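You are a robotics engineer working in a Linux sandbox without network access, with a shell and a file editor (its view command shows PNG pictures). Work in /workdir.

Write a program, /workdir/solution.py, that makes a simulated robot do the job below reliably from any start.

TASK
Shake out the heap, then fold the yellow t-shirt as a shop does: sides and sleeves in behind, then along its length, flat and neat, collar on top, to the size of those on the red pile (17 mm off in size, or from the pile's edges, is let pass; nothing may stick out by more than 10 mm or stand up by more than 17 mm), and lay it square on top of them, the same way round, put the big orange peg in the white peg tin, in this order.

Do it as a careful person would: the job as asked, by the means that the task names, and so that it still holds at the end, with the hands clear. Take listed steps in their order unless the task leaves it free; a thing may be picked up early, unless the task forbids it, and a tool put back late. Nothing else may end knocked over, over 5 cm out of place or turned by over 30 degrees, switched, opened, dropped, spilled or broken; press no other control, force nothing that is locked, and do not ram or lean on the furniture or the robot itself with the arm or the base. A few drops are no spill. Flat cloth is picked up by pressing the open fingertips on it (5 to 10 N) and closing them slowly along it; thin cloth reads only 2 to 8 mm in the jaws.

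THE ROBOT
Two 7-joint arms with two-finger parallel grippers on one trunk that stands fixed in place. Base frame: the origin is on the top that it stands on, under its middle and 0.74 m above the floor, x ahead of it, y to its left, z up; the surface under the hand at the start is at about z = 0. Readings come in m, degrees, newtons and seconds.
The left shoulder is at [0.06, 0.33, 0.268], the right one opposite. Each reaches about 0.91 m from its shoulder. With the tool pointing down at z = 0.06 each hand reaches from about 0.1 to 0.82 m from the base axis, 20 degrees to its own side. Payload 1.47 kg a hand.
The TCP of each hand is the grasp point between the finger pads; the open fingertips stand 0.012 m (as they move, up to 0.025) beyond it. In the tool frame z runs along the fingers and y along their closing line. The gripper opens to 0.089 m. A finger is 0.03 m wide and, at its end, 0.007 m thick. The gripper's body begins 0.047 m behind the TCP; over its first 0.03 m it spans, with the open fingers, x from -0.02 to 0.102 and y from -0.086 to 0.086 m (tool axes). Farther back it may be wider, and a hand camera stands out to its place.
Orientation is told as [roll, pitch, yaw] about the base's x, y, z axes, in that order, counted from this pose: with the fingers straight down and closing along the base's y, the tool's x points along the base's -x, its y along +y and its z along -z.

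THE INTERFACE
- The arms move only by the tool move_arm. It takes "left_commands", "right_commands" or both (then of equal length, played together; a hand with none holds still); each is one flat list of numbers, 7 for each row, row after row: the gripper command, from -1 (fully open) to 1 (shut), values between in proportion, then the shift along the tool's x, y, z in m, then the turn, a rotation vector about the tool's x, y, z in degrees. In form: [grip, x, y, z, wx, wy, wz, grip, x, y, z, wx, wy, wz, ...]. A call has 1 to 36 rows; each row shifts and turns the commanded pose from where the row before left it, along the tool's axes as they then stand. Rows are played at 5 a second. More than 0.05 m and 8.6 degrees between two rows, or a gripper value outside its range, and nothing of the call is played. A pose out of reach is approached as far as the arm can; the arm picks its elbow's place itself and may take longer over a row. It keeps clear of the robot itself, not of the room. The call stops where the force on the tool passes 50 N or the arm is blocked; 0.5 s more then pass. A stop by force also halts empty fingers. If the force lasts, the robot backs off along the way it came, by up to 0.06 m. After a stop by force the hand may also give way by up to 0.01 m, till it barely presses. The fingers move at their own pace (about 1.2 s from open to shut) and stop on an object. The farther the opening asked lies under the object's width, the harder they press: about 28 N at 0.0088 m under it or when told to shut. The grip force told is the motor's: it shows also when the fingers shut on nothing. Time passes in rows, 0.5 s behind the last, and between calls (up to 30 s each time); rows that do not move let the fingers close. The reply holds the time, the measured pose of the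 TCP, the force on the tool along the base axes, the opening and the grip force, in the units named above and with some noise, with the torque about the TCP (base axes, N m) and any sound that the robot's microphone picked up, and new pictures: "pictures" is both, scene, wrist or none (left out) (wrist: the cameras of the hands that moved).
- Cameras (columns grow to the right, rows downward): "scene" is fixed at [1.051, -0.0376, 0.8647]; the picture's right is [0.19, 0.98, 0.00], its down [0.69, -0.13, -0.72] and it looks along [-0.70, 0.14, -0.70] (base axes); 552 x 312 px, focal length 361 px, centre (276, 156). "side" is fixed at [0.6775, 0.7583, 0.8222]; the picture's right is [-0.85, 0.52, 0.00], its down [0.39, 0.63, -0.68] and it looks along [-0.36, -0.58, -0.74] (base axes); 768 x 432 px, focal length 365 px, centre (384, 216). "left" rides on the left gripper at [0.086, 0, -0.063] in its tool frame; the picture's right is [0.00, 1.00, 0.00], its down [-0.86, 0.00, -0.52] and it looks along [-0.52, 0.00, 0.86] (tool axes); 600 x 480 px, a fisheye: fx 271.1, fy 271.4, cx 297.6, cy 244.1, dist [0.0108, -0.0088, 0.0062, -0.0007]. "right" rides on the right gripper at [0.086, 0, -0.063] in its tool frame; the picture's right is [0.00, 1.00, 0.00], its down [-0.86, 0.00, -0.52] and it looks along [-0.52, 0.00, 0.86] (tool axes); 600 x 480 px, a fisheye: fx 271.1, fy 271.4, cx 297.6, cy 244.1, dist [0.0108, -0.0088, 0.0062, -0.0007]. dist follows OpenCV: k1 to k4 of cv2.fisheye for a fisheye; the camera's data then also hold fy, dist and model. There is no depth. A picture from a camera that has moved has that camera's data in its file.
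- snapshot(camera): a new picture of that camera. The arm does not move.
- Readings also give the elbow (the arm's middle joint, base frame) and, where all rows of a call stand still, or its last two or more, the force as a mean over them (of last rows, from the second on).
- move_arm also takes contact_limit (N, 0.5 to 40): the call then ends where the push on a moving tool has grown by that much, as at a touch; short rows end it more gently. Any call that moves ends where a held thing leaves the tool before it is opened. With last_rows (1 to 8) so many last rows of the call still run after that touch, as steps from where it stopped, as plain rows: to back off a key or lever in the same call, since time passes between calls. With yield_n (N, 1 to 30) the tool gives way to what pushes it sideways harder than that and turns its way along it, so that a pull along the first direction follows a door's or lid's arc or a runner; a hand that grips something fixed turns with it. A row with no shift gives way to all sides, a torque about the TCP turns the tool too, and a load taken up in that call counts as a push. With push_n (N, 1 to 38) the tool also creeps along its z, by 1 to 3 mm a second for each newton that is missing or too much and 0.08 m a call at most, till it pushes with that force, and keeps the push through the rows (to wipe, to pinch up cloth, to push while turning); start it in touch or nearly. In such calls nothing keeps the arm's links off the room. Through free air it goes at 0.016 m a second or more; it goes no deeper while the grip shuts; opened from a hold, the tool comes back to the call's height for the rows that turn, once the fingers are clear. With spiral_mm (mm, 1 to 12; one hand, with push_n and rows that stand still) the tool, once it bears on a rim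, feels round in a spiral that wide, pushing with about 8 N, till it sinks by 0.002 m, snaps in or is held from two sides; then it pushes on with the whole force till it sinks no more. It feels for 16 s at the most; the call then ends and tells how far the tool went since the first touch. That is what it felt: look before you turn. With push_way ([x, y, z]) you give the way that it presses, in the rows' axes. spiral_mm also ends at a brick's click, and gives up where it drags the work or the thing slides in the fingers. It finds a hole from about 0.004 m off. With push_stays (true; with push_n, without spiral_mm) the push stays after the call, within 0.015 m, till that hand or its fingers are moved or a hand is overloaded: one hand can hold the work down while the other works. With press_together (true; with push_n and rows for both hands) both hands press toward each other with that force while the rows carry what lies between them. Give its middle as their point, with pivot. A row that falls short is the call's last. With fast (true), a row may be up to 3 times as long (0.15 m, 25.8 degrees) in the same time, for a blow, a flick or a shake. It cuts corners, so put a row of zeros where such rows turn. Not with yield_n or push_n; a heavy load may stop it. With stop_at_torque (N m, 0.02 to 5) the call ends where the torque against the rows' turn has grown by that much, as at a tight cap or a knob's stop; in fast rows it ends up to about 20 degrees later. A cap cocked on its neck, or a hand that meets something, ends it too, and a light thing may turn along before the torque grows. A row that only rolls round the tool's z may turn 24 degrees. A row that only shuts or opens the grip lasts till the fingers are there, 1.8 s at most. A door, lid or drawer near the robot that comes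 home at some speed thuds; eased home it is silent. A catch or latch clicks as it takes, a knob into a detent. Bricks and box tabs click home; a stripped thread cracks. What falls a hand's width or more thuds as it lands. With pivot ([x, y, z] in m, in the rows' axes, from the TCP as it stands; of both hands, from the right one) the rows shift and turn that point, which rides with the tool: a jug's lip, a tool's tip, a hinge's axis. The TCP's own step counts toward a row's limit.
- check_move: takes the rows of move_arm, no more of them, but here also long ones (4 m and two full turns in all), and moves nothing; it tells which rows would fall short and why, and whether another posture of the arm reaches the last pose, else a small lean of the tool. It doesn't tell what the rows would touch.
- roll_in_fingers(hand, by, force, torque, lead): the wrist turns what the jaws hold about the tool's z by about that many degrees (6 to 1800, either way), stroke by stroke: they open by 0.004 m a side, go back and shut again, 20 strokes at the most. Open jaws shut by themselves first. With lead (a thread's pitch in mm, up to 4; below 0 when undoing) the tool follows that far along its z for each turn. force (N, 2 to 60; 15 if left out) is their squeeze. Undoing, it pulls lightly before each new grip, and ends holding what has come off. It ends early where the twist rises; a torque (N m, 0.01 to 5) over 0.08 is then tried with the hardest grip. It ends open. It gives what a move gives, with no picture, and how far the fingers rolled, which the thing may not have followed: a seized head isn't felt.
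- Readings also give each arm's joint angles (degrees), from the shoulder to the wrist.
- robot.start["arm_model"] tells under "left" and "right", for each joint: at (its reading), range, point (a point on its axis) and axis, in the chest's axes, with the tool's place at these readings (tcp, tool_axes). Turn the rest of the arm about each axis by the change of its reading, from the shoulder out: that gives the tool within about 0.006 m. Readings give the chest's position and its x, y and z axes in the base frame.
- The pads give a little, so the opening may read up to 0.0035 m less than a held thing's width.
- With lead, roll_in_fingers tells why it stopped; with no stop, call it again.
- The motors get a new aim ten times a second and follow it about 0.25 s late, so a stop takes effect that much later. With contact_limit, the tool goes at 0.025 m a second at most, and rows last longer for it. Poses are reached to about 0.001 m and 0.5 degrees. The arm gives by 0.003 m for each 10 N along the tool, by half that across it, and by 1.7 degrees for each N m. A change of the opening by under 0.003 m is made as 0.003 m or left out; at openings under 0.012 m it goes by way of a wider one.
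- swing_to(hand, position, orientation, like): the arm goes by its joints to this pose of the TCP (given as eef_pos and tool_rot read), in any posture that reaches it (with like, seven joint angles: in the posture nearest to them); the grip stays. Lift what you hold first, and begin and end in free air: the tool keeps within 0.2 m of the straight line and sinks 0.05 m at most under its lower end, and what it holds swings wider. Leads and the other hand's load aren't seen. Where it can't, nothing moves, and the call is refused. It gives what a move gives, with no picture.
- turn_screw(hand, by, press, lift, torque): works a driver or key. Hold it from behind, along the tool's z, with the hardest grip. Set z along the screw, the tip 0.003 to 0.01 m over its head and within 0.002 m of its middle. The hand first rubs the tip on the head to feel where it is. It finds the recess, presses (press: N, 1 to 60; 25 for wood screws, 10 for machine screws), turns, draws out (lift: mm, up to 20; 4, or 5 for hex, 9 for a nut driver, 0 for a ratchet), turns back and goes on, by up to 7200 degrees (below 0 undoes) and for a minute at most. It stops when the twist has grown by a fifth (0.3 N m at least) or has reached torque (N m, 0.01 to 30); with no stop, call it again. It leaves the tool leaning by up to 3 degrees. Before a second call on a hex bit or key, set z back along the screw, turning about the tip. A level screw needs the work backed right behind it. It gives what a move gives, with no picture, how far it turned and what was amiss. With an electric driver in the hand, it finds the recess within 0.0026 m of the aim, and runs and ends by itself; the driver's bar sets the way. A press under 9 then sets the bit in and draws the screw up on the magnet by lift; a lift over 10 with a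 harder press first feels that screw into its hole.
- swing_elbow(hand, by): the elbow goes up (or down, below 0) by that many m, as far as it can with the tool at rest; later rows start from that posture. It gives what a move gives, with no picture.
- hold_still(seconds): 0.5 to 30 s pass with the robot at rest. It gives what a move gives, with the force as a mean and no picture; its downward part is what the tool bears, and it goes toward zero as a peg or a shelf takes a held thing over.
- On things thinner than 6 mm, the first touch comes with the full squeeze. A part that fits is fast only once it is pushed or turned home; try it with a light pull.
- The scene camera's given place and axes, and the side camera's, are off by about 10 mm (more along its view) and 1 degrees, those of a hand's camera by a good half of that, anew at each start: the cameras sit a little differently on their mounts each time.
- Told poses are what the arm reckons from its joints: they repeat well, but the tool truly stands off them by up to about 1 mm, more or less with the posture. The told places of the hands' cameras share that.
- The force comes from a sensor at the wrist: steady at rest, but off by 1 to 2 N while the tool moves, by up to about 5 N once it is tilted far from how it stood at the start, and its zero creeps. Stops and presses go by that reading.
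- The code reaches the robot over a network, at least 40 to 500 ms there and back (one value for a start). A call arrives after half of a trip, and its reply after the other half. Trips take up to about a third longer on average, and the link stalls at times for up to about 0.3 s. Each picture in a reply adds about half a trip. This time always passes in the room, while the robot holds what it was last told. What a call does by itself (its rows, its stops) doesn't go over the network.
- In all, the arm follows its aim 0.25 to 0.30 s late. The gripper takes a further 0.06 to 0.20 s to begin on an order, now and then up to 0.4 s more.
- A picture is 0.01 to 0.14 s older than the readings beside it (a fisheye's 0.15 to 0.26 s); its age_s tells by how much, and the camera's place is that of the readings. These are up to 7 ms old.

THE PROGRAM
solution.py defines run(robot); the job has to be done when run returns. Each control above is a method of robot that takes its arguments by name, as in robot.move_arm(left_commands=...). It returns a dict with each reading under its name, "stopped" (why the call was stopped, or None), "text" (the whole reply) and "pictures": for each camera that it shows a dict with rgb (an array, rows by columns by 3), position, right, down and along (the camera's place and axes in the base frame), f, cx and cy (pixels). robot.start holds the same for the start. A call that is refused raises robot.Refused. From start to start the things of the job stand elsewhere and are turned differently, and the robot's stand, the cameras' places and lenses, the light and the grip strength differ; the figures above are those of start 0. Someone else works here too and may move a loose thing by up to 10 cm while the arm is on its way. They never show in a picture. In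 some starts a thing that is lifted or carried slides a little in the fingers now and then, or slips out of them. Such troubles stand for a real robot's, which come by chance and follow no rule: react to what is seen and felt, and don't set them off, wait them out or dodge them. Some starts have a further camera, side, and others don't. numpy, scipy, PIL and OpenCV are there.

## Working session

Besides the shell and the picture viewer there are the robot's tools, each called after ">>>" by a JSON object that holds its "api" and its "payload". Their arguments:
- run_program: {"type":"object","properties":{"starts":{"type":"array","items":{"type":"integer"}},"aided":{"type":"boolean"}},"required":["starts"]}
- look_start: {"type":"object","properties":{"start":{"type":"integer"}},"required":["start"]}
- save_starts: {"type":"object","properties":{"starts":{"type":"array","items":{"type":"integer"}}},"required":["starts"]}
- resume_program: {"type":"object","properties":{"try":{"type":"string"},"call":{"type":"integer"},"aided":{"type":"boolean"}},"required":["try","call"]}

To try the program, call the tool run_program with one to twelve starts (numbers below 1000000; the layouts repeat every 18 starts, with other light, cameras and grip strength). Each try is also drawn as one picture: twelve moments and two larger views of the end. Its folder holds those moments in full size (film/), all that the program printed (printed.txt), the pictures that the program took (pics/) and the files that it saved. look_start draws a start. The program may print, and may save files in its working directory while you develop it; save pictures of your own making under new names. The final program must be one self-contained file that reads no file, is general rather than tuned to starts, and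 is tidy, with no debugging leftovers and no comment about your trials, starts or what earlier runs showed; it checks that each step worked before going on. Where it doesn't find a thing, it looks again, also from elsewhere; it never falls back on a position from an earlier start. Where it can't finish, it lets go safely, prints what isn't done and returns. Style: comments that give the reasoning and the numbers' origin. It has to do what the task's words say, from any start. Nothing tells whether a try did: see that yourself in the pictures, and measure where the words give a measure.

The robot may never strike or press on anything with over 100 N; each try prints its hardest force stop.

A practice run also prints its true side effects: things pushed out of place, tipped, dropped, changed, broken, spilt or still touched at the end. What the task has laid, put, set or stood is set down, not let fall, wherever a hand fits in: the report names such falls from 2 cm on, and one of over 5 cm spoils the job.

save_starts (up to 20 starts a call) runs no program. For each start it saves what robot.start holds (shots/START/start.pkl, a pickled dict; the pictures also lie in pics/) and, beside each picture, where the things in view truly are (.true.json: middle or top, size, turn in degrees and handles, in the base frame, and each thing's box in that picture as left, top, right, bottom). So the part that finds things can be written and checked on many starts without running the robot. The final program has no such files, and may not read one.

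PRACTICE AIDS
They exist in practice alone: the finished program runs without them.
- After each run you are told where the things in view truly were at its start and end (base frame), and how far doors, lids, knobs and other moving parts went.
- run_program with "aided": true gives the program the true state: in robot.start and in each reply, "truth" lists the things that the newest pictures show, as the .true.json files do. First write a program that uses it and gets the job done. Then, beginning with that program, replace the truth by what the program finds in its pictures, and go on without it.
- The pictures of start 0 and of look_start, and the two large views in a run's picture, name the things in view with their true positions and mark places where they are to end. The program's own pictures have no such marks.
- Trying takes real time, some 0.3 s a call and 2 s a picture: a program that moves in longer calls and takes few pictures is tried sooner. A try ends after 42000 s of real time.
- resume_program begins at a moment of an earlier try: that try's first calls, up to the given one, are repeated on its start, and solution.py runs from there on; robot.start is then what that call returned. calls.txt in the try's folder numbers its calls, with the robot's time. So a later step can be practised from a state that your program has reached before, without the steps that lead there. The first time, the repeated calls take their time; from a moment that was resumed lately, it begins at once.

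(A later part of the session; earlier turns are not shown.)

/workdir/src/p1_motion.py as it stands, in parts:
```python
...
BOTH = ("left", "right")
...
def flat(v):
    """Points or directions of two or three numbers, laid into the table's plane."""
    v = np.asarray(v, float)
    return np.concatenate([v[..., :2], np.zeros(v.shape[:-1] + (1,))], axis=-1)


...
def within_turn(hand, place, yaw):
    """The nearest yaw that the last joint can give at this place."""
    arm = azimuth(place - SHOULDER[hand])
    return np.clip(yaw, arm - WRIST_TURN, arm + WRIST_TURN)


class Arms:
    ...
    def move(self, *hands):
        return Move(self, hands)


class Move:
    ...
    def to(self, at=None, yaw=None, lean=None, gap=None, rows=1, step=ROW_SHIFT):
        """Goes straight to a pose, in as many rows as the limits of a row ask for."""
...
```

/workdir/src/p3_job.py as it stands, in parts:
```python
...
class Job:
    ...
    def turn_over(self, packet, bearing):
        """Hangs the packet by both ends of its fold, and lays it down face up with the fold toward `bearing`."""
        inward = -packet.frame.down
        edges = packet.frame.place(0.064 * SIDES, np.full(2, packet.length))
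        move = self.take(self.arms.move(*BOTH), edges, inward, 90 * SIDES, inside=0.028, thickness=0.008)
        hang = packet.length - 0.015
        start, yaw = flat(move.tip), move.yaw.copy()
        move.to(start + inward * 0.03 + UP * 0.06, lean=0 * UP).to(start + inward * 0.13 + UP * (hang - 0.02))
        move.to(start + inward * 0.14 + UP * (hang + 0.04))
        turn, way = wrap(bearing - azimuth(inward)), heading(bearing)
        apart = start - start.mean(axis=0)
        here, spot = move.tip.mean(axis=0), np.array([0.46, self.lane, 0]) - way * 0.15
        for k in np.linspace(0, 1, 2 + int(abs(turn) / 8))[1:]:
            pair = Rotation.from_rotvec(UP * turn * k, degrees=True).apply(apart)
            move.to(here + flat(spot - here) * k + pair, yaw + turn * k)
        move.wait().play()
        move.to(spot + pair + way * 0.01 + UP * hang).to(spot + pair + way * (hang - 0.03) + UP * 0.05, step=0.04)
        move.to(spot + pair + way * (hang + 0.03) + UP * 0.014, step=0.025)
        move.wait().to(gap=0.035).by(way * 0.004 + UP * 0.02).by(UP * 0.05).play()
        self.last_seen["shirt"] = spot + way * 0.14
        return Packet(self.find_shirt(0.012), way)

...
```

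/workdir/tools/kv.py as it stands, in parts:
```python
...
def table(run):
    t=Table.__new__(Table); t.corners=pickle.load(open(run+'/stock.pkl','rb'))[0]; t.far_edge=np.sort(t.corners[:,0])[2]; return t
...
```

```bash
cd /workdir && cat src/p2_vision.py
```

```text
# ---------------------------------------------------------------------------------------------------------
# Seeing. Pictures are redrawn as maps of a level plane. What lies at that height is at the same place in all
# of them and what stands above it is not, so the part that all maps agree on is a thing's outline there.
# ---------------------------------------------------------------------------------------------------------

CAMERA_AT = np.array([0.086, 0.0, -0.063])  # the hand camera's place and axes in the tool frame
CAMERA_AXES = np.array([[0, 1, 0], [-0.856, 0, -0.517], [-0.517, 0, 0.856]]).T


class Grid:
    """A map of the table around a centre, with +x up and +y to the left."""

    def __init__(self, centre, half, cell):
        self.cell, self.corner = cell, np.asarray(centre[:2], float) + half
        self.shape = tuple(int(2 * h / cell) for h in np.broadcast_to(half, 2))

    def points(self, z):
        rows, columns = np.indices(self.shape, dtype=np.float32)
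        x, y = self.corner[0] - self.cell * rows, self.corner[1] - self.cell * columns
        return np.stack([x, y, 0 * x + z], axis=-1).astype(np.float32)

    def places(self, pixels):
        return flat(self.corner - self.cell * np.asarray(pixels, float)[..., ::-1])

    def pixels(self, places):
        return ((self.corner - places[..., :2]) / self.cell)[..., ::-1]


class View:
    """A hand camera's picture; `mount` is the shift and the turn by which the camera sits off its told place."""

    def __init__(self, picture, opening, mount):
        self.picture, self.opening = picture, opening
        told = np.array([picture["right"], picture["down"], picture["along"]], float).T
        self.at = np.array(picture["position"], float) + told @ mount[:3]
        self.axes = told @ Rotation.from_rotvec(mount[3:]).as_matrix()
        # Usable is the lens's circle above the gripper's body, less the two fingers and their links.
        self.clear = np.zeros(picture["rgb"].shape[:2], np.uint8)
        cv2.circle(self.clear, (int(picture["cx"]), int(picture["cy"])), 285, 1, -1)
        self.clear[405:] = 0
        end = TIP + 0.006 - tip_rise(opening)
        finger = ((-0.008, end), (0.014, end), (-0.008, -0.035), (0.04, -0.035), (0.06, -0.06))
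        for side in SIDES:
            box = np.array([(x, side * (opening / 2 + y), z) for x in (-0.022, 0.022) for y, z in finger])
            shape = self.lens((box - CAMERA_AT) @ CAMERA_AXES).astype(np.int32)
            cv2.fillConvexPoly(self.clear, cv2.convexHull(shape), 0)

    def lens(self, rays):
        """OpenCV's fisheye model; rays more than 80 degrees off the axis go outside the picture."""
        picture, k = self.picture, self.picture["dist"]
        radius = np.hypot(rays[..., 0], rays[..., 1]) + 1e-9
        angle = np.arctan2(radius, rays[..., 2])
        bent = angle * np.polyval([k[3], k[2], k[1], k[0], 1], angle ** 2)
        scale = np.where(angle < 1.4, bent, 10) / radius
        return np.stack([picture["cx"] + picture["f"] * rays[..., 0] * scale,
                         picture["cy"] + picture["fy"] * rays[..., 1] * scale], axis=-1).astype(np.float32)

    def onto(self, grid, z):
        """The map of the plane at height z, and where it is seen no flatter than about 25 degrees."""
        rays = grid.points(z) - self.at.astype(np.float32)
        pixels = self.lens(rays @ self.axes.astype(np.float32))
        seen = cv2.remap(self.clear, pixels, None, cv2.INTER_NEAREST) > 0
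        seen &= np.linalg.norm(rays, axis=-1) < 2.3 * (self.at[2] - z)
        return cv2.remap(self.picture["rgb"], pixels, None, cv2.INTER_LINEAR), seen


def hsv(rgb):
    """Hue in degrees, saturation and value from 0 to 1, after the picture's grain is smoothed away."""
    return cv2.split(cv2.cvtColor(cv2.GaussianBlur(rgb, (0, 0), 0.7).astype(np.float32) / 255, cv2.COLOR_RGB2HSV))


# The hues' limits lie between neighbours: pile 0 to 11, peg 12 to 30, shirt 37 to 49, table 87 to 159.
def yellow(hue, saturation, value):
    """Sunlight bleaches the shirt and clips its red; the table's shadows beside it take on a dark olive."""
    return ((hue > 33) & (hue < np.where(value > 0.95, 64, 56)) & (value > 0.18)
            & (saturation > np.interp(value, [0.6, 0.9, 1.0], [0.45, 0.24, 0.14])))


def green(hue, saturation, _):
    return (hue > 70) & (hue < 170) & (saturation > 0.04)


def red(hue, saturation, value):
    return ((hue < 15) | (hue > 335)) & (saturation > 0.3) & (value > 0.18)


def orange(hue, saturation, value):
    return (hue > 8) & (hue < 36) & (saturation > 0.38) & (value > 0.18)


def pale(hue, saturation, _):
    return (saturation < 0.12) | ((saturation < 0.33) & (hue < 80))


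def neither_shirt_nor_table(hue, saturation, value):
    return ((hue < 28) | (hue > 172)) & (saturation > 0.4) & (value > 0.18)


def morph(mask, operation, radius):
    kernel = cv2.getStructuringElement(cv2.MORPH_ELLIPSE, (2 * radius + 1, 2 * radius + 1))
    return cv2.morphologyEx(mask.astype(np.uint8), operation, kernel) > 0


def agreement(views, grid, z, colour):
    """For each cell, the share of the views that show it in this colour, among those that see it."""
    votes, voters = np.zeros(grid.shape), np.zeros(grid.shape)
    for view in views:
        rgb, seen = view.onto(grid, z)
        votes += colour(*hsv(rgb)) & seen
        voters += seen
    return votes / np.maximum(voters, 1)


def camera_mount(views, centre):
    """How a camera sits on its mount: the correction at which the table's grain matches in all its views.

    The told place is some 5 mm and 0.5 degrees off, which would cost up to 10 mm on the table. This is a
    Gauss-Newton fit from coarse to fine, on maps freed of shading, held near the told place by a weak prior.
    """
    grid = Grid(centre, np.array([0.30, 0.36]), 0.002)
    prior = 20 * np.diag([0.006 ** -2] * 3 + [0.01 ** -2] * 3)
    mount = np.zeros(6)
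    for blur, stride in ((4, 3), (4, 3), (2.5, 2), (1.5, 2), (1, 1)):
        maps = []
        for view in (View(told.picture, told.opening, mount) for told in views):
            rgb, seen = view.onto(grid, 0.0)
            seen &= morph(morph(green(*hsv(rgb)), cv2.MORPH_CLOSE, 3), cv2.MORPH_ERODE, 3)
            weight = seen.astype(np.float32)

            def smooth(image, sigma):
                return (cv2.GaussianBlur(image * weight, (0, 0), sigma)
                        / (cv2.GaussianBlur(weight, (0, 0), sigma) + 1e-6))

            grain = np.log(rgb[..., 1].astype(np.float32) + 12)
            grain = smooth(grain, blur) - smooth(grain, 2.5 * blur)
            grain /= np.sqrt(smooth(grain ** 2, 5 * blur) + 1e-4)
            some = np.s_[::stride, ::stride]
            dx, dy = (-slope[some] / grid.cell for slope in np.gradient(grain))
            rays = grid.points(0.0)[some] - view.at
            normal = np.stack([dx, dy, -(dx * rays[..., 0] + dy * rays[..., 1]) / rays[..., 2]], axis=-1)
            effect = np.concatenate([normal @ view.axes, np.cross(rays, normal) @ view.axes], axis=-1)
            maps.append((grain[some], morph(seen, cv2.MORPH_ERODE, int(blur) + 1)[some], effect))
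        pairs = [(a, b, a[1] & b[1]) for i, a in enumerate(maps) for b in maps[:i]]
        effects = np.concatenate([a[2][both] - b[2][both] for a, b, both in pairs])
        errors = np.concatenate([a[0][both] - b[0][both] for a, b, both in pairs])
        weighted = effects.T / (1 + (errors / 0.8) ** 2)
        mount = mount + np.linalg.solve(weighted @ effects + prior, 1.5 * weighted @ errors - prior @ mount)
    return mount


def polyline(corners, spacing):
    """Evenly spaced points along the straight pieces between the corners."""
    corners = np.asarray(corners, float)
    length = np.r_[0, np.cumsum(np.linalg.norm(np.diff(corners, axis=0), axis=1))]
    steps = np.linspace(0, length[-1], max(2, round(length[-1] / spacing) + 1))
    return np.column_stack([np.interp(steps, length, values) for values in corners.T])


class Outline:
    """The edge of a patch on a map, as points 2 mm apart that run anticlockwise."""

    SPACING = 0.002

    def __init__(self, contour, grid):
        points = grid.places(contour[:, 0])
        points = ndimage.gaussian_filter1d(points, 1.5, axis=0, mode="wrap")
        points = polyline(np.vstack([points, points[:1]]), self.SPACING)[:-1]
        slices = np.cross(points, np.roll(points, -1, axis=0))[:, 2] / 2
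        self.centre = slices @ (points + np.roll(points, -1, axis=0)) / 3 / slices.sum()
        self.area = abs(slices.sum())
        self.points = points if slices.sum() > 0 else points[::-1]
        self.normals = unit(np.cross(np.roll(self.points, -3, axis=0) - np.roll(self.points, 3, axis=0), UP))
        self.tree = cKDTree(self.points)

    def distance(self, places):
        return self.tree.query(places)[0]

    def corners(self, leg=0.03):
        """The outward corners as (place, inward direction, turn), judged over legs of this length."""
        k = round(leg / self.SPACING)
        before = unit(self.points - np.roll(self.points, k, axis=0))
        after = unit(np.roll(self.points, -k, axis=0) - self.points)
        turn = wrap(azimuth(after) - azimuth(before))
        peaks = (turn > 45) & (turn == ndimage.maximum_filter1d(turn, 2 * k + 1, mode="wrap"))
        return [(self.points[i], unit(after[i] - before[i]), turn[i]) for i in np.flatnonzero(peaks)]

    def farthest_corner(self, way):
        """The corner that lies farthest along `way`; a right angle counts for 2 cm more than a blunt one."""
        corners = self.corners() or [(p, unit(self.centre - p), 45) for p in self.points]
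        return max(corners, key=lambda corner: corner[0] @ way + 0.02 * min(corner[2], 90) / 45)[:2]

    def box(self):
        """The smallest rectangle round it, as its centre, its long axis, its length and its width."""
        corners = flat(cv2.boxPoints(cv2.minAreaRect(self.points[:, :2].astype(np.float32))))
        short, long = sorted([corners[1] - corners[0], corners[2] - corners[1]], key=np.linalg.norm)
        return corners.mean(axis=0), unit(long), np.linalg.norm(long), np.linalg.norm(short)

    def fit(self, model, frame):
        """Slides a frame till the model's (u, v) points lie on the outline; returns it and their misses."""
        for _ in range(15):
            places = frame.place(*model.T)
            miss, nearest = self.tree.query(places)
            normals, pivot = self.normals[nearest], places.mean(axis=0)
            effects = np.column_stack([normals[:, :2], np.cross(places - pivot, normals)[:, 2]])
            weighted = effects.T / (1 + (miss / 0.005) ** 2)
            errors = np.sum((self.points[nearest] - places) * normals, axis=1)
            change = np.linalg.solve(weighted @ effects + np.diag([0.1, 0.1, 0.001]), weighted @ errors)
            turn = Rotation.from_rotvec(UP * change[2])
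            frame = Frame(pivot + turn.apply(frame.origin - pivot) + flat(change), turn.apply(frame.down))
        return frame, self.distance(frame.place(*model.T))


def outlines(mask, grid, least_area):
    """The patches of a mask, largest first."""
    contours, _ = cv2.findContours(mask.astype(np.uint8), cv2.RETR_EXTERNAL, cv2.CHAIN_APPROX_NONE)
    found = [Outline(c, grid) for c in contours if cv2.contourArea(c) * grid.cell ** 2 > least_area]
    return sorted(found, key=lambda outline: -outline.area)


class Frame:
    """A shirt's own measures: v runs from the collar's points down its length, u across it."""

    def __init__(self, origin, down):
        self.origin, self.down = flat(origin), unit(flat(down))
        self.across = np.cross(self.down, UP)

    def place(self, u, v):
        return self.origin + np.multiply.outer(u, self.across) + np.multiply.outer(v, self.down)

    def measures(self, places):
        return (places - self.origin) @ self.across, (places - self.origin) @ self.down


class Table:
    """The top's outline: the hull of the green planks, which also spans their sunlit and covered parts."""

    def __init__(self, views):
        grid = Grid([0.4, 0.0], np.array([0.55, 1.1]), 0.004)
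        planks = morph(agreement(views, grid, 0.0, green) > 0.6, cv2.MORPH_CLOSE, 3)
        found = outlines(morph(planks, cv2.MORPH_OPEN, 2), grid, 0.2)
        if not found:
            raise Setback("the table is not in sight")
        self.corners = flat(cv2.boxPoints(cv2.minAreaRect(found[0].points[:, :2].astype(np.float32))))
        self.far_edge = np.sort(self.corners[:, 0])[2]

    def patches(self, views, grid, z, colour, least_area, share=0.85, beyond=0.0):
        """The outlines of one colour at height z, leaving out the floor and the wood past the table's edge."""
        top = np.zeros(grid.shape, np.uint8)
        corners = self.corners + np.sign(self.corners - self.corners.mean(axis=0)) * beyond
        cv2.fillConvexPoly(top, grid.pixels(corners).round().astype(np.int32), 1)
        mask = (agreement(views, grid, z, colour) > share) & (top > 0)
        return outlines(morph(morph(mask, cv2.MORPH_CLOSE, 2), cv2.MORPH_OPEN, 2), grid, least_area)


# The t-shirt as it lies flat: its length, the width of its hem, and its top edge from shoulder to shoulder.
SHIRT_LENGTH, HEM_WIDTH = 0.41, 0.315
SHOULDERS = polyline([(-0.135, 0.047), (-0.051, 0), (-0.028, 0.011), (0, 0.014),
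                      (0.028, 0.011), (0.051, 0), (0.135, 0.047)], 0.005)
PILE_TOP = 0.042  # two folded shirts of 21 mm
TIN_RADIUS, TIN_HEIGHT = 0.045, 0.06
PEG_LENGTH, PEG_HEIGHT = 0.068, 0.016


def find_hem(outline):
    """The hem's corners, left one first, and the way up the shirt; None if no edge passes for the hem.

    No other edge of the shirt is a third of a metre long with a straight side square to it at both ends.
    """
    best, least = None, 0.016
    corners = [corner[0] for corner in outline.corners()]
    for a in corners:
        for b in corners:
            inward = np.cross(UP, unit(b - a))
            if not 0.78 < np.linalg.norm(b - a) / HEM_WIDTH < 1.15 or (outline.centre - a) @ inward < 0.06:
                continue
            # A hem may be cut askew by 8 degrees.
            sides = [0.12 * heading(azimuth(inward) + skew) for skew in (-6, 0, 6)]
            miss = min(max(outline.distance(polyline(edge, 0.005)).mean()
                           for edge in ((a, b), (a, a + side), (b, b + side))) for side in sides)
            if miss < least:
                best, least = (np.array(sorted([a, b], key=lambda p: -p[1])), inward), miss
    return best


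def find_flat_shirt(outline, hem):
    """The shirt's frame if it lies flat: collar and shoulders whole, square to the sides and at full length."""
    corners, inward = hem
    middle = corners.mean(axis=0)
    sides = [outline.points[outline.tree.query(corner + 0.15 * inward)[1]] - corner for corner in corners]
    along = Frame(middle, -sum(sides))
    u, v = along.measures(outline.points)
    top, miss = outline.fit(SHOULDERS, Frame(along.place(0, v[np.abs(u) < 0.08].min()), along.down))
    shirt = Frame(top.origin, middle - top.origin)
    skew = max(abs(wrap(azimuth(way) - azimuth(shirt.down))) for way in (top.down, along.down))
    whole = abs(np.linalg.norm(middle - top.origin) / SHIRT_LENGTH - 1) < 0.1
    return shirt if whole and skew < 7 and miss.mean() < 0.005 and miss.max() < 0.02 else None


class Packet:
    """A folded shirt: its frame with the origin amid the collar end, its size and its middle."""

    def __init__(self, outline, down=None):
        centre, axis, length, _ = outline.box()
        if down is None:
            collar = SHOULDERS[np.abs(SHOULDERS[:, 0]) < 0.075]
            down = min((axis, -axis), key=lambda way: outline.fit(
                collar, Frame(centre - way * length / 2, way))[1].mean())
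        if abs(axis @ down) < 0.7:
            axis = np.cross(axis, UP)
        frame = Frame(centre, axis * np.sign(axis @ down))
        # The two long sides give a finer direction than the box, which any one bump tilts.
        for _ in range(2):
            u, v = frame.measures(outline.points)
            sides = [(side * u > 0.04) & (np.abs(v - 0.01) < 0.07) for side in SIDES]
            if min(side.sum() for side in sides) < 5:
                raise Setback("what should be a folded shirt has no straight sides")
            slope, middle = np.mean([np.polyfit(v[side], u[side], 1) for side in sides], axis=0)
            frame = Frame(frame.place(middle, 0), frame.down + slope * frame.across)
        u, v = frame.measures(outline.points)
        self.outline, self.frame = outline, Frame(frame.place(0, v.min()), frame.down)
        self.width = np.median(u[sides[0]]) - np.median(u[sides[1]])
        end = v[(v > 0) & (np.abs(u) < 0.07)]
        self.length = np.median(end) - v.min()
        self.centre = self.frame.place(0, self.length / 2)
        self.sticks_out = max(np.abs(u).max() - self.width / 2, v.max() - np.median(end))


def find_tin(views, grid, table):
    """The tin's middle, where a pale disc ends in a bright rim at the tin's height; None if there is none."""
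    reach = int((TIN_RADIUS + 0.012) / grid.cell)
    radius = np.hypot(*np.mgrid[-reach:reach + 1, -reach:reach + 1]) * grid.cell - TIN_RADIUS

    def mean_over(image, low, high):
        ring = ((radius > low) & (radius <= high)).astype(np.float32)
        return cv2.filter2D(image.astype(np.float32), -1, ring / ring.sum())

    rim, voters = np.zeros(grid.shape), np.zeros(grid.shape)
    for view in views:
        rgb, seen = view.onto(grid, TIN_HEIGHT)
        # White differs most from the green planks in red.
        brightness = np.log(rgb[..., 0] + 20.0)
        whole = mean_over(seen, -1, 0.006) > 0.97
        rim += whole * (mean_over(brightness, -0.004, 0) - mean_over(brightness, 0.001, 0.006))
        voters += whole
    disc = mean_over(agreement(views, grid, TIN_HEIGHT, pale), -1, -0.002)
    # The arms' own feet, which are white and round too, stand behind x = 0.15.
    points = grid.points(0.0)
    on_table = ((points[..., :2] > table.corners.min(axis=0)[:2] + 0.03)
                & (points[..., :2] < table.corners.max(axis=0)[:2] - 0.03)).all(axis=-1) & (points[..., 0] > 0.17)
    score = rim / np.maximum(voters, 1) * (disc > 0.6) * on_table
    best = np.unravel_index(score.argmax(), grid.shape)
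    return grid.places(best[::-1]) if score[best] > 0.15 else None


def find_peg(views, grid, table):
    """The peg's middle and long axis; None if nothing orange has its size."""
    for outline in table.patches(views, grid, PEG_HEIGHT * 0.75, orange, 0.0003, share=0.6, beyond=-0.008):
        centre, axis, length, width = outline.box()
        if abs(length - PEG_LENGTH) < 0.02 and 0.009 < width < 0.034:
            return centre, axis
    return None
```

```bash
cd /workdir && cat src/dev.py exp/e014.py tools/mock3.py tools/mock.py tools/kv.py tools/build.sh
```

```text
# ===== development only =====
import sys, os, re, time, contextlib, traceback, pickle
np.set_printoptions(precision=3, suppress=True, linewidth=220)
_m = re.search(r'start(\d+)', os.getcwd()); START = int(_m.group(1)) if _m else -1
SCENE = set()
_call = Arms.call; _N = [0]; _TRUTH = {}; _K = [0]
def call(self, control, **k):
    t = time.time(); c = self.reading.get('clock', 0); _N[0] += 1
    names = [f.name for f in traceback.extract_stack() if f.name not in ('call', 'play', 'look', '<module>', 'run', 'main', 'w')]; who = names[-2:]
    if k.get('pictures') == 'none' and set(names) & SCENE: k['pictures'] = 'both'
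    L = _call(self, control, **k); R = self.reading
    print('#%d %s %s t=%.1f (+%.1f) real %.0f' % (_N[0], control[:5], '/'.join(who), R['clock'], R['clock'] - c, time.time() - t), L['stopped'] or '')
    for h in BOTH:
        if h + '_commands' in k or k.get('hand') == h:
            p = self.pose(h); print('     ', h[0], p[:3], 'yaw %.0f lean' % p[3], p[4:6].round(), 'F', R[h + '_ft_force'], 'o', R[h + '_opening'], 'q', np.round(R[h + '_joint angles']).astype(int).tolist())
    for l in L['text'].split('\n'):
        if not re.match(r'(clock|left_|right_|chest|(left|right) joints allow)', l) and l.strip(): print('      >', l[:300])
    T = L.get('truth', []) if k.get('pictures', 'none') != 'none' else []
    if isinstance(T, dict): T = T.get('things', T)
    for t in T:
        if t['name'] == 'yellow t-shirt': print('      Y corners', t['corners'], 'own', t['own_corners'], 'neck', t['neck'], 'top', t['top_z'], 'open', t['lies_open']); break
    return L
Arms.call = call
def keep(tag, views, grid, z, outline=None):
    _K[0] += 1
    pickle.dump(dict(tag=tag, n=_N[0], z=z, views=[(dict(v.picture, rgb=cv2.imencode('.jpg', v.picture['rgb'], [1, 96])[1]), v.opening, v.at, v.axes) for v in views],
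                     centre=grid.corner - grid.cell * np.array(grid.shape) / 2, outline=None if outline is None else outline.points), open('k%02d_%s.pkl' % (_K[0], tag), 'wb'))
_patches = Table.patches
def patches(self, views, grid, z, colour, *a, **k):
    r = _patches(self, views, grid, z, colour, *a, **k)
    if len(views) <= 4:
        who = [f.name for f in traceback.extract_stack() if f.name in dir(Job) and f.name not in ('search', 'find_patch', 'find_shirt')]
        keep(who[-1] if who else 'x', views, grid, z, r[0] if r else None); print('   KEEP', _K[0], who[-1:], r and (r[0].centre[:2], round(r[0].area, 4)))
    return r
Table.patches = patches
_pk = Packet.__init__
def pk(self, *a, **k):
    _pk(self, *a, **k); print('   PACKET', self.centre[:2], 'collar az %.1f  %.3f x %.3f out %.3f' % (azimuth(-self.frame.down), self.width, self.length, self.sticks_out))
Packet.__init__ = pk
_ts = Job.take_stock
def ts(self, pairs):
    _ts(self, pairs); print('   STOCK lane %.3f xe %.3f' % (self.lane, self.table.far_edge), self.last_seen); pickle.dump((self.table.corners, self.mount, self.lane), open('stock.pkl', 'wb'))
Job.take_stock = ts
main = run
def run(robot):
    t0 = time.time()
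    with open('log.txt', 'w', buffering=1) as f, contextlib.redirect_stdout(f):
        try: main(robot)
        except Exception: traceback.print_exc(file=f); print(traceback.format_exc()[-200:], file=sys.stderr)
    print('real', int(time.time() - t0), 'calls', _N[0])
SCENE = {'fold_side', 'fold_length', 'stack', 'turn_over', 'hang_over'}
T = 0.0025
A, B, C, D, E, F, G = (T, .024, .018, 0), (T, .024, .045, 0), (T, .017, .018, 0), (T, .034, .018, 0), (0, .024, .018, 0), (T, .028, .002, 45), (0, .024, .045, 0)
V = {0: (A, E, 0, 'hem', 0, .10), 3: (A, B, 30, 'hem', 0, .08), 4: (C, D, 0, 'hem', 0, .12), 5: (F, A, 0, 'collar', 0, .10), 7: (B, C, 0, 'collar', -.05, .10),
     15: (D, F, 15, 'collar', 0, .085), 1: (C, G, 30, 'hem', -.088, .11), 8: (F, B, 15, 'hem', -.088, .09), 9: (A, C, 15, 'hem', -.05, .10),
     2: (B, D, 15, 'hem', 0, .10), 16: (G, A, 0, 'hang', 0, 0), 14: (D, F, 0, 'hang', -.088, 0)}
a, b, FOLD_LEAN, HOW, LEAD_U, CLIMB = V[START % 18]; SIDE_PINCH = {1: a, -1: b}; LENGTH_FOLD = 'collar' if HOW == 'collar' else 'hem'; ROUNDS = 6
def say(tag, p): print('%s %.3f x %.3f out %.3f' % (tag, p.width, p.length, p.sticks_out), file=sys.stderr)
def rest(j, sh, o, pile):
    p = j.fold(sh, o, pile); say('folded', p)
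    if HOW == 'hem': p = j.turn_over(p, 75); say('turned', p)
    pile, p = (j.hang_over if HOW == 'hang' else j.stack)(p); say('stacked', p); print(np.round(pile.frame.measures(p.frame.origin), 3), file=sys.stderr)
def main(robot):
    j = Job(robot); j.survey(); pile = j.find_pile()
    sh, o = j.spread(); print('FLAT', sh.origin, azimuth(sh.down)); rest(j, sh, o, pile)
"""kinematic mock of fold/turn/stack for an exp file"""
import sys,io,contextlib,types; sys.path.insert(0,'/workdir/tools'); sys.path.insert(0,'/workdir')
from mock import *
Mock.hold_still=lambda s,seconds:s.out(1); Mock.swing_elbow=lambda s,hand,by:s.out(2)
for n in map(int,sys.argv[2:]):
    G_={'START':n}; exec(open('/workdir/job.py').read()+'\nimport sys\n'+open('/workdir/exp/dry.py').read().split('def attempt')[0]+open(sys.argv[1]).read(),G_); J=types.SimpleNamespace(**G_)
    T=lay(n); heap=np.array(T['yellow t-shirt']['centre']); peg=np.array(T['big orange peg']['centre']); P=T['folded red t-shirt']
    m=Mock(n); j=J.Job(m)
    for k,h in enumerate(J.BOTH): j.arms.swing(h,np.array([0.36,0.28*J.SIDES[k],0.275]),140*J.SIDES[k],10*J.heading(140*J.SIDES[k]))
    j.table=types.SimpleNamespace(far_edge=round((heap[0]+0.12-0.03)/0.05)*0.05+0.03); j.lane=np.clip(0,peg[1]+0.265,P['centre'][1]-0.36)
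    J.Job.look=lambda j,m:(m.wait(2).play(),[])[1]
    def find_pile(j):
        j.views_of(np.array(P['centre'])); d=-J.heading(P['yaw']+90); return J.Packet(J.poly(J.Frame(np.array(P['centre'])-d*0.11,d),J.PACK))
    J.Job.find_pile=find_pile; pile=j.find_pile()
    sh=J.Frame([min(0.615,j.table.far_edge-0.015),j.lane,0],J.heading(180)); k=[0]
    def find_shirt(z=0):
        k[0]+=1; c=j.last_seen.get('shirt',np.array([0.4,j.lane,0])); j.views_of(c)
        if k[0]<=2: return J.poly(sh,[J.FULL,J.STRIP][k[0]-1])
        d=sys._getframe(1).f_locals; d=d.get('down',d.get('way',pile.frame.down)); return J.poly(J.Frame(c-d*0.11,d),J.PACK)
    j.find_shirt=find_shirt; j.views_of(sh.place(0,0.2)); print('==',n,'lane %.2f'%j.lane,file=sys.stderr)
    with contextlib.redirect_stdout(io.StringIO()): J.rest(j,sh,J.poly(sh,J.FULL),pile)
    print('   clock',round(m.st['clock']),'calls',m.n,file=sys.stderr)
"""kinematic mock: checks row limits and rough reach"""
import sys,pickle,json,os,numpy as np
sys.path.insert(0,'/workdir'); sys.path.insert(0,'/workdir/tools')
from base import *; from layouts import lay
class Mock:
    class Refused(Exception): pass
    def __init__(s,n,hook=None):
        s.start=pickle.load(open(f'/workdir/shots/{n%18}/start.pkl','rb')); s.T=lay(n%18); s.hook=hook
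        s.T.setdefault('teal swim shorts',{'name':'teal swim shorts','centre':[0.595,-0.5,0]})
        s.st={k:v for k,v in s.start.items() if k!='arm_model'}; s.start['truth']=s.truth(); s.n=0; s.j={}
        s.kin={h:Kin(s.start['arm_model'][h],np.array(s.start['chest position'])) for h in HANDS}
        s.q={h:np.radians(s.start[h+'_joint angles']) for h in HANDS}
    def truth(s): return [t for k,t in s.T.items() if not k.endswith('_low')]
    def out(s,dt):
        s.n+=1
        if s.hook: s.hook(s)
        s.st['clock']+=dt; return {**s.st,'text':'','stopped':None,'truth':s.truth()}
    def swing_to(s,hand,position,orientation,like):
        s.st[hand+'_eef_pos']=position; s.st[hand+'_tool_rot']=orientation; s.q[hand]=np.radians(like); s.j[hand]=like[6]; assert abs(like[6]-wrist_turn(hand,position,rpy(*orientation)))<30,(like,wrist_turn(hand,position,rpy(*orientation))); return s.out(5)
    def move_arm(s,left_commands=None,right_commands=None,fast=False,**k):
        for h,c in (('left',left_commands),('right',right_commands)):
            if c is None: continue
            c=np.array(c).reshape(-1,7); assert 1<=len(c)<=36
            p=np.array(s.st[h+'_eef_pos'],float); R=rpy(*s.st[h+'_tool_rot']); worst=0
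            for r in c:
                m=3 if fast else 1
                assert np.linalg.norm(r[1:4])<=0.05*m+1e-9 and np.linalg.norm(r[4:])<=8.6*m+1e-9 and abs(r[0])<=1,r
                p=p+R@r[1:4]; R=R@Rot.from_rotvec(r[4:],degrees=True).as_matrix()
                e=stretch(h,p,R); j=wrist_turn(h,p,R); s.j[h]+=(j-s.j[h]+180)%360-180
                bad=max(e-0.643,0.105-e,(abs(s.j[h])-170)/1000)
                if bad>worst: worst=bad; wp=p,round(e,3),round(s.j[h])
            if worst: print('MOCK call',s.n+1,h,*wp,file=sys.stderr)
            s.st[h+'_eef_pos']=p.round(4).tolist(); s.st[h+'_tool_rot']=to_rpy(R).round(2).tolist(); s.st[h+'_joint angles']=np.degrees(s.q[h]).tolist()
        return s.out(len(left_commands or right_commands)/7*0.2+1)
"""kv.py out.png run_glob [tags] : maps of the kept views, one row per run"""
import sys,glob,pickle,re,os; sys.path.insert(0,'/workdir'); sys.path.insert(0,'/workdir/tools')
import numpy as np, cv2
from job import *
from montage import montage
np.set_printoptions(precision=3,suppress=True,linewidth=200)
def load(f):
    d=pickle.load(open(f,'rb')); V=[]
    for pic,o,at,axes in d['views']:
        v=View(dict(pic,rgb=cv2.imdecode(pic['rgb'],1)),o,np.zeros(6)); v.at,v.axes=at,axes; V.append(v)
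    d['V']=V; return d
def table(run):
    t=Table.__new__(Table); t.corners=pickle.load(open(run+'/stock.pkl','rb'))[0]; t.far_edge=np.sort(t.corners[:,0])[2]; return t
def fused(V,g,z):
    acc=0;w=0
    for v in V:
        rgb,seen=v.onto(g,z); d=np.linalg.norm(g.points(z)-v.at,axis=-1); ww=(seen*(0.2/d)**24+1e-20*0)[...,None]; acc=acc+rgb*ww; w=w+ww
    return np.ascontiguousarray((acc/np.maximum(w,1e-30)).astype(np.uint8)[...,::-1])
def draw(f,half=(0.24,0.29),cell=0.0018,edge=True,centre=None,view=None):
    d=load(f); c=d['centre'] if d['outline'] is None else (d['outline'].min(0)+d['outline'].max(0))/2
    g=Grid(c if centre is None else centre,np.array(half),cell); im=fused(d['V'] if view is None else d['V'][view:view+1],g,d['z'])
    if edge and d['outline'] is not None: cv2.polylines(im,[g.pixels(d['outline']).round().astype(np.int32)],True,(255,0,0),1)
    return im,g,d
def files(run,pat=''): return [f for f in sorted(glob.glob(run+'/k*.pkl')) if re.search(pat,os.path.basename(f))]
def runs(b,S=None): return sorted(glob.glob(f'/workdir/runs/{b}_start*'),key=lambda r:int(r.split('start')[1])) if S is None else [f'/workdir/runs/{b}_start{s}' for s in S]
def sheet(out,R,pat,cols=None,**k):
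    rows=[[(draw(f,**k)[0],r.split('start')[1]+' '+os.path.basename(f)[1:-4]) for f in files(r,pat)] for r in R]
    if cols: it=sum(rows,[])
    else:
        cols=max(map(len,rows)); z=np.zeros_like(max(rows,key=len)[0][0]); it=sum([r+[(z,'')]*(cols-len(r)) for r in rows],[])
    montage([i[0] for i in it],'/workdir/view/'+out,cols,1.0,[i[1] for i in it])
def outline_of(f,z=None):
    d=load(f); g=Grid(d['centre'],np.array([.36,.42]),.0015); z=z or d['z']
    seen=sum(v.onto(g,z)[1] for v in d['V'])>0
    m=agreement(d['V'],g,z,yellow)>.85
    idx=ndimage.distance_transform_edt(~seen,return_distances=False,return_indices=True); m=m[tuple(idx)]
    m&=g.points(0)[...,0]<table(os.path.dirname(f)).far_edge-.004
    return outlines(morph(morph(m,cv2.MORPH_CLOSE,2),cv2.MORPH_OPEN,2),g,.008)[0]
#!/bin/sh
# build.sh [dev suffix]: job.py from the parts; solution.py = job.py (+ dev suffix)
cd /workdir; cat src/p1_motion.py src/p2_vision.py src/p3_job.py > job.py
if [ -n "$1" ]; then cat job.py src/dev.py $1 > solution.py; fi
```

```bash
cd /workdir && python3 - <<'E'
import re
p='src/p3_job.py'; s=open(p).read()
s=s.replace("""            move.to(here + flat(spot - here) * k + pair, yaw + turn * k)
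""","""            places = here + flat(spot - here) * k + pair
            move.to(places, [within_turn(*one) for one in zip(BOTH, places, yaw + turn * k)])
""")
s=s.replace("np.array([0.46, self.lane, 0]) - way * 0.15","np.array([min(0.47, self.table.far_edge - 0.15), self.lane + 0.02, 0]) - way * 0.14")
open(p,'w').write(s)
p='src/p2_vision.py'; s=open(p).read()
s=s.replace("best, least = None, 0.016","best, least = None, 0.0138")
open(p,'w').write(s)
p='exp/e014.py'; s=open(p).read()
s=s.replace("turn_over(p, 75)","turn_over(p, 15)")
open(p,'w').write(s)
E
tools/build.sh exp/e014.py; python3 tools/mock3.py exp/e014.py 0 3 4 5 7 15 1 8 9 2 16 14
```

```text
== 0 lane 0.00
folded 0.186 x 0.224 out 0.000
turned 0.186 x 0.225 out 0.000
stacked 0.218 x 0.188 out 0.007
[0.023 0.02 ]
   clock 105 calls 29
== 3 lane 0.05
folded 0.186 x 0.224 out 0.000
turned 0.186 x 0.225 out 0.000
stacked 0.218 x 0.187 out 0.008
[-0.026  0.021]
   clock 104 calls 28
== 4 lane 0.00
folded 0.186 x 0.224 out 0.000
turned 0.186 x 0.225 out 0.000
stacked 0.218 x 0.188 out 0.007
[-0.003  0.017]
   clock 106 calls 30
== 5 lane 0.00
folded 0.186 x 0.223 out 0.000
stacked 0.218 x 0.188 out 0.006
[-0.048  0.031]
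   clock 94 calls 25
== 7 lane 0.03
folded 0.186 x 0.223 out 0.000
stacked 0.218 x 0.187 out 0.006
[-0.037  0.025]
   clock 94 calls 25
== 15 lane 0.00
folded 0.186 x 0.223 out 0.000
stacked 0.218 x 0.188 out 0.007
[-0.058  0.037]
   clock 95 calls 26
== 1 lane 0.01
folded 0.186 x 0.224 out 0.000
turned 0.186 x 0.225 out 0.000
stacked 0.218 x 0.187 out 0.007
[-0.035  0.024]
   clock 109 calls 30
== 8 lane -0.03
folded 0.186 x 0.224 out 0.000
turned 0.186 x 0.225 out 0.000
stacked 0.217 x 0.187 out 0.007
[0.001 0.018]
   clock 105 calls 29
== 9 lane 0.00
folded 0.186 x 0.224 out 0.000
turned 0.186 x 0.225 out 0.000
stacked 0.218 x 0.187 out 0.007
[-0.026  0.022]
   clock 106 calls 29
== 2 lane 0.04
folded 0.186 x 0.224 out 0.000
turned 0.186 x 0.225 out 0.000
stacked 0.218 x 0.188 out 0.007
[-0.017  0.019]
   clock 105 calls 29
== 16 lane -0.06
folded 0.186 x 0.224 out 0.000
stacked 0.186 x 0.225 out 0.001
[-0.     0.003]
   clock 90 calls 25
== 14 lane 0.08
folded 0.186 x 0.224 out 0.000
stacked 0.186 x 0.226 out 0.000
[0.    0.002]
   clock 97 calls 26
```

>>> {"api": "run_program", "payload": {"starts": [0,3,4,5,7,15,1,8,9,2,16,14], "aided": true}}

```text
start 0: the program ran to its end; ended at 159 s after 41 calls; force stops 1, the hardest at 50 N; side effects: ws tee is still touched; picture: runs/014_start0/film.png
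truly, at the start (base frame, m): yellow t-shirt middle [0.572, 0.541, 0.032], its own corners (two of the hem, then the upper outer ends) [[0.494, 0.527, 0.001], [0.565, 0.544, 0.001], [0.633, 0.45, 0.001], [0.508, 0.611, 0.001]], the middle of its top edge [0.658, 0.529, 0.005], 20% lying open; big orange peg middle [0.241, -0.28, 0.008], turned 5.0 degrees; white peg tin top [0.376, -0.403, 0.004], turned 172.0 degrees; folded red t-shirt middle [0.24, 0.526, 0.031], turned -110.0 degrees; folded red t-shirt middle [0.236, 0.533, 0.01], turned -112.0 degrees; teal swim shorts middle [0.545, -0.371, 0.031], its own corners (two of the hem, then the upper outer ends) [[0.502, -0.339, 0.001], [0.531, -0.451, 0.001], [0.578, -0.413, 0.004], [0.599, -0.378, 0.001]], the middle of its top edge [0.655, -0.394, 0.02], 24% lying open; white peg tin middle [0.376, -0.403, 0.03], turned -98.0 degrees
truly, at the end (base frame, m): yellow t-shirt middle [0.41, 0.036, 0.007], its own corners (two of the hem, then the upper outer ends) [[0.193, -0.022, 0.02], [0.213, 0.062, 0.016], [0.508, 0.125, 0.016], [0.509, 0.053, 0.021]], the middle of its top edge [0.607, 0.056, 0.002], 52% lying open; big orange peg middle [0.241, -0.28, 0.008], turned 5.0 degrees; white peg tin middle [0.376, -0.403, 0.03], turned -98.0 degrees; folded blue swim shorts middle [0.524, 0.214, -0.177], turned -89.0 degrees; folded blue swim shorts middle [0.508, 0.214, -0.193], turned -91.0 degrees
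ort of its place")
<run_path>.Setback: stopped in row 13 (left hand): the force on the tool passed its limit at 50 N (the readings are from after the stop); the commanded pose is now the measured one

real 3211 calls 41

start 3: the program ran to its end; ended at 214 s after 61 calls; force stops 0; side effects: none; picture: runs/014_start3/film.png
truly, at the start (base frame, m): yellow t-shirt middle [0.621, 0.594, 0.032], its own corners (two of the hem, then the upper outer ends) [[0.541, 0.592, 0.001], [0.614, 0.598, 0.001], [0.667, 0.494, 0.001], [0.568, 0.673, 0.001]], the middle of its top edge [0.704, 0.568, 0.005], 21% lying open; big orange peg middle [0.297, -0.214, 0.008], turned 7.0 degrees; white peg tin top [0.399, -0.333, 0.004], turned -173.0 degrees; folded red t-shirt middle [0.335, 0.575, 0.031], turned -90.0 degrees; folded red t-shirt middle [0.329, 0.58, 0.01], turned -93.0 degrees; white peg tin middle [0.399, -0.333, 0.03], turned -83.0 degrees; teal swim shorts middle [0.595, -0.321, 0.031], its own corners (two of the hem, then the upper outer ends) [[0.552, -0.289, 0.001], [0.581, -0.401, 0.001], [0.628, -0.363, 0.004], [0.649, -0.329, 0.001]], the middle of its top edge [0.705, -0.344, 0.02], 24% lying open
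truly, at the end (base frame, m): yellow t-shirt middle [0.327, 0.587, 0.059], its own corners (two of the hem, then the upper outer ends) [[0.39, 0.614, 0.047], [0.352, 0.624, 0.046], [0.361, 0.55, 0.059], [0.371, 0.561, 0.042]], the middle of its top edge [0.438, 0.543, 0.022], 23% lying open; big orange peg middle [0.297, -0.214, 0.008], turned 7.0 degrees; white peg tin top [0.399, -0.333, 0.004], turned -173.0 degrees; folded red t-shirt middle [0.307, 0.562, 0.031], turned -92.0 degrees; folded red t-shirt middle [0.317, 0.577, 0.01], turned -93.0 degrees; white peg tin middle [0.399, -0.333, 0.03], turned -83.0 degrees; teal swim shorts middle [0.595, -0.321, 0.031], its own corners (two of the hem, then the upper outer ends) [[0.552, -0.289, 0.001], [0.581, -0.401, 0.001], [0.628, -0.363, 0.004], [0.649, -0.329, 0.001]], the middle of its top edge [0.705, -0.344, 0.02], 24% lying open
folded 0.194 x 0.225 out 0.011
turned 0.192 x 0.242 out 0.005
stacked 0.146 x 0.243 out 0.019
[ 0.005 -0.027]
real 4055 calls 61

start 4: the simulator could not run this start; take another

start 5: the program ran to its end; ended at 205 s after 56 calls; force stops 0; side effects: none; picture: runs/014_start5/film.png
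truly, at the start (base frame, m): yellow t-shirt middle [0.596, 0.315, 0.032], its own corners (two of the hem, then the upper outer ends) [[0.518, 0.305, 0.001], [0.589, 0.318, 0.001], [0.653, 0.221, 0.001], [0.536, 0.388, 0.001]], the middle of its top edge [0.682, 0.299, 0.005], 21% lying open; big orange peg middle [0.311, -0.439, 0.008], turned 1.0 degrees; white peg tin top [0.341, -0.543, 0.004], turned 21.0 degrees
truly, at the end (base frame, m): yellow t-shirt middle [0.431, -0.014, 0.008], its own corners (two of the hem, then the upper outer ends) [[0.507, 0.233, 0.002], [0.34, 0.017, 0.016], [0.526, -0.253, 0.012], [0.313, 0.117, 0.001]], the middle of its top edge [0.324, -0.132, 0.005], 60% lying open; big orange peg middle [0.311, -0.439, 0.008], turned 1.0 degrees; white peg tin top [0.341, -0.543, 0.004], turned 21.0 degrees; folded red t-shirt middle [0.32, 0.402, 0.031], turned -95.0 degrees; folded red t-shirt middle [0.314, 0.408, 0.01], turned -98.0 degrees; teal swim shorts middle [0.595, -0.521, 0.031], its own corners (two of the hem, then the upper outer ends) [[0.552, -0.489, 0.001], [0.581, -0.601, 0.001], [0.628, -0.563, 0.004], [0.648, -0.529, 0.001]], the middle of its top edge [0.705, -0.544, 0.02], 24% lying open; folded blue swim shorts middle [0.573, 0.064, -0.177], turned -89.0 degrees; white peg tin middle [0.341, -0.543, 0.03], turned 111.0 degrees; folded blue swim shorts middle [0.558, 0.063, -0.193], turned -91.0 degrees
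uth(sh.down)); rest(j, sh, o, pile)
            ~~~~~~~~^^
  File "solution.py", line 884, in spread
    raise Setback("the shirt would not lie flat")
<run_path>.Setback: the shirt would not lie flat

real 4352 calls 56

start 7: the program ran to its end; ended at 255 s after 65 calls; force stops 0; side effects: none; picture: runs/014_start7/film.png
truly, at the start (base frame, m): yellow t-shirt middle [0.564, 0.561, 0.032], its own corners (two of the hem, then the upper outer ends) [[0.485, 0.558, 0.001], [0.558, 0.565, 0.001], [0.612, 0.461, 0.001], [0.511, 0.639, 0.001]], the middle of its top edge [0.648, 0.537, 0.005], 21% lying open; big orange peg middle [0.259, -0.231, 0.008], turned 14.0 degrees; white peg tin top [0.331, -0.358, 0.004], turned -178.0 degrees; folded red t-shirt middle [0.291, 0.521, 0.031], turned -82.0 degrees; white peg tin middle [0.331, -0.358, 0.03], turned -88.0 degrees; folded red t-shirt middle [0.285, 0.526, 0.01], turned -85.0 degrees
truly, at the end (base frame, m): yellow t-shirt middle [0.291, 0.555, 0.056], its own corners (two of the hem, then the upper outer ends) [[0.417, 0.64, 0.004], [0.284, 0.638, 0.043], [0.259, 0.505, 0.057], [0.371, 0.68, 0.009]], the middle of its top edge [0.332, 0.579, 0.043], 27% lying open; big orange peg middle [0.259, -0.231, 0.008], turned 14.0 degrees; white peg tin top [0.331, -0.358, 0.004], turned -178.0 degrees; folded red t-shirt middle [0.274, 0.572, 0.031], turned -44.0 degrees; white peg tin middle [0.331, -0.358, 0.03], turned -88.0 degrees; folded red t-shirt middle [0.276, 0.582, 0.01], turned -51.0 degrees; teal swim shorts middle [0.545, -0.371, 0.031], its own corners (two of the hem, then the upper outer ends) [[0.502, -0.339, 0.001], [0.531, -0.451, 0.001], [0.578, -0.413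, 0.004], [0.599, -0.378, 0.001]], the middle of its top edge [0.655, -0.394, 0.02], 24% lying open
folded 0.194 x 0.201 out 0.004
stacked 0.156 x 0.233 out 0.040
[ 0.106 -0.016]
real 4579 calls 65

start 15: the simulator could not run this start; take another

start 1: the program ran to its end; ended at 143 s after 37 calls; force stops 0; side effects: ws tee is still touched; picture: runs/014_start1/film.png
truly, at the start (base frame, m): yellow t-shirt middle [0.58, 0.581, 0.032], its own corners (two of the hem, then the upper outer ends) [[0.502, 0.573, 0.001], [0.574, 0.585, 0.001], [0.635, 0.486, 0.001], [0.521, 0.655, 0.001]], the middle of its top edge [0.665, 0.563, 0.005], 20% lying open; big orange peg middle [0.297, -0.254, 0.008], turned -26.0 degrees; white peg tin top [0.372, -0.382, 0.004], turned -163.0 degrees; folded red t-shirt middle [0.329, 0.521, 0.031], turned -66.0 degrees; white peg tin middle [0.372, -0.382, 0.03], turned -73.0 degrees; folded red t-shirt middle [0.321, 0.523, 0.01], turned -68.0 degrees
truly, at the end (base frame, m): yellow t-shirt middle [0.408, 0.036, 0.004], its own corners (two of the hem, then the upper outer ends) [[0.205, -0.148, 0.009], [0.218, 0.139, 0.002], [0.465, 0.183, 0.003], [0.534, -0.169, 0.003]], the middle of its top edge [0.602, 0.07, 0.002], 89% lying open; big orange peg middle [0.297, -0.254, 0.008], turned -26.0 degrees; white peg tin top [0.372, -0.382, 0.004], turned -163.0 degrees; folded blue swim shorts middle [0.573, 0.215, -0.177], turned -89.0 degrees; folded red t-shirt middle [0.329, 0.521, 0.031], turned -66.0 degrees; folded red t-shirt middle [0.321, 0.523, 0.01], turned -68.0 degrees
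return move.check_hold()
           ~~~~~~~~~~~~~~~^^
  File "solution.py", line 270, in check_hold
    raise Setback(f"the {hand} hand holds nothing")
<run_path>.Setback: the left hand holds nothing

real 3043 calls 37

start 8: the simulator could not run this start; take another

start 9: the simulator could not run this start; take another

start 2: the simulator could not run this start; take another

start 16: the program ran to its end; ended at 178 s after 49 calls; force stops 0; side effects: none; picture: runs/014_start16/film.png
truly, at the start (base frame, m): yellow t-shirt middle [0.605, 0.315, 0.032], its own corners (two of the hem, then the upper outer ends) [[0.527, 0.329, 0.001], [0.599, 0.32, 0.001], [0.631, 0.208, 0.001], [0.569, 0.403, 0.001]], the middle of its top edge [0.682, 0.275, 0.005], 21% lying open; big orange peg middle [0.296, -0.533, 0.008], turned -4.0 degrees; white peg tin top [0.433, -0.628, 0.004], turned -176.0 degrees; white peg tin middle [0.433, -0.628, 0.03], turned -86.0 degrees; orange hand towel middle [0.84, -0.097, 0.573], its own corners [[0.836, 0.052, 0.428], [0.822, -0.242, 0.423], [0.843, -0.246, 0.432], [0.848, 0.051, 0.427]], 5% lying open
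truly, at the end (base frame, m): yellow t-shirt middle [0.315, 0.302, 0.061], its own corners (two of the hem, then the upper outer ends) [[0.34, 0.375, 0.075], [0.393, 0.247, 0.043], [0.333, 0.282, 0.062], [0.332, 0.345, 0.072]], the middle of its top edge [0.423, 0.304, 0.043], 25% lying open; big orange peg middle [0.296, -0.533, 0.008], turned -4.0 degrees; white peg tin top [0.433, -0.628, 0.004], turned -176.0 degrees; folded red t-shirt middle [0.317, 0.299, 0.031], turned -89.0 degrees; folded red t-shirt middle [0.311, 0.305, 0.01], turned -91.0 degrees; white peg tin middle [0.433, -0.628, 0.03], turned -86.0 degrees; teal swim shorts middle [0.595, -0.62, 0.031], its own corners (two of the hem, then the upper outer ends) [[0.552, -0.589, 0.001], [0.582, -0.701, 0.001], [0.628, -0.662, 0.004], [0.649, -0.628, 0.001]], the middle of its top edge [0.705, -0.644, 0.02], 24% lying open
folded 0.185 x 0.225 out 0.005
stacked 0.186 x 0.235 out 0.013
[-0.006 -0.024]
real 3695 calls 49

start 14: the simulator could not run this start; take another
```

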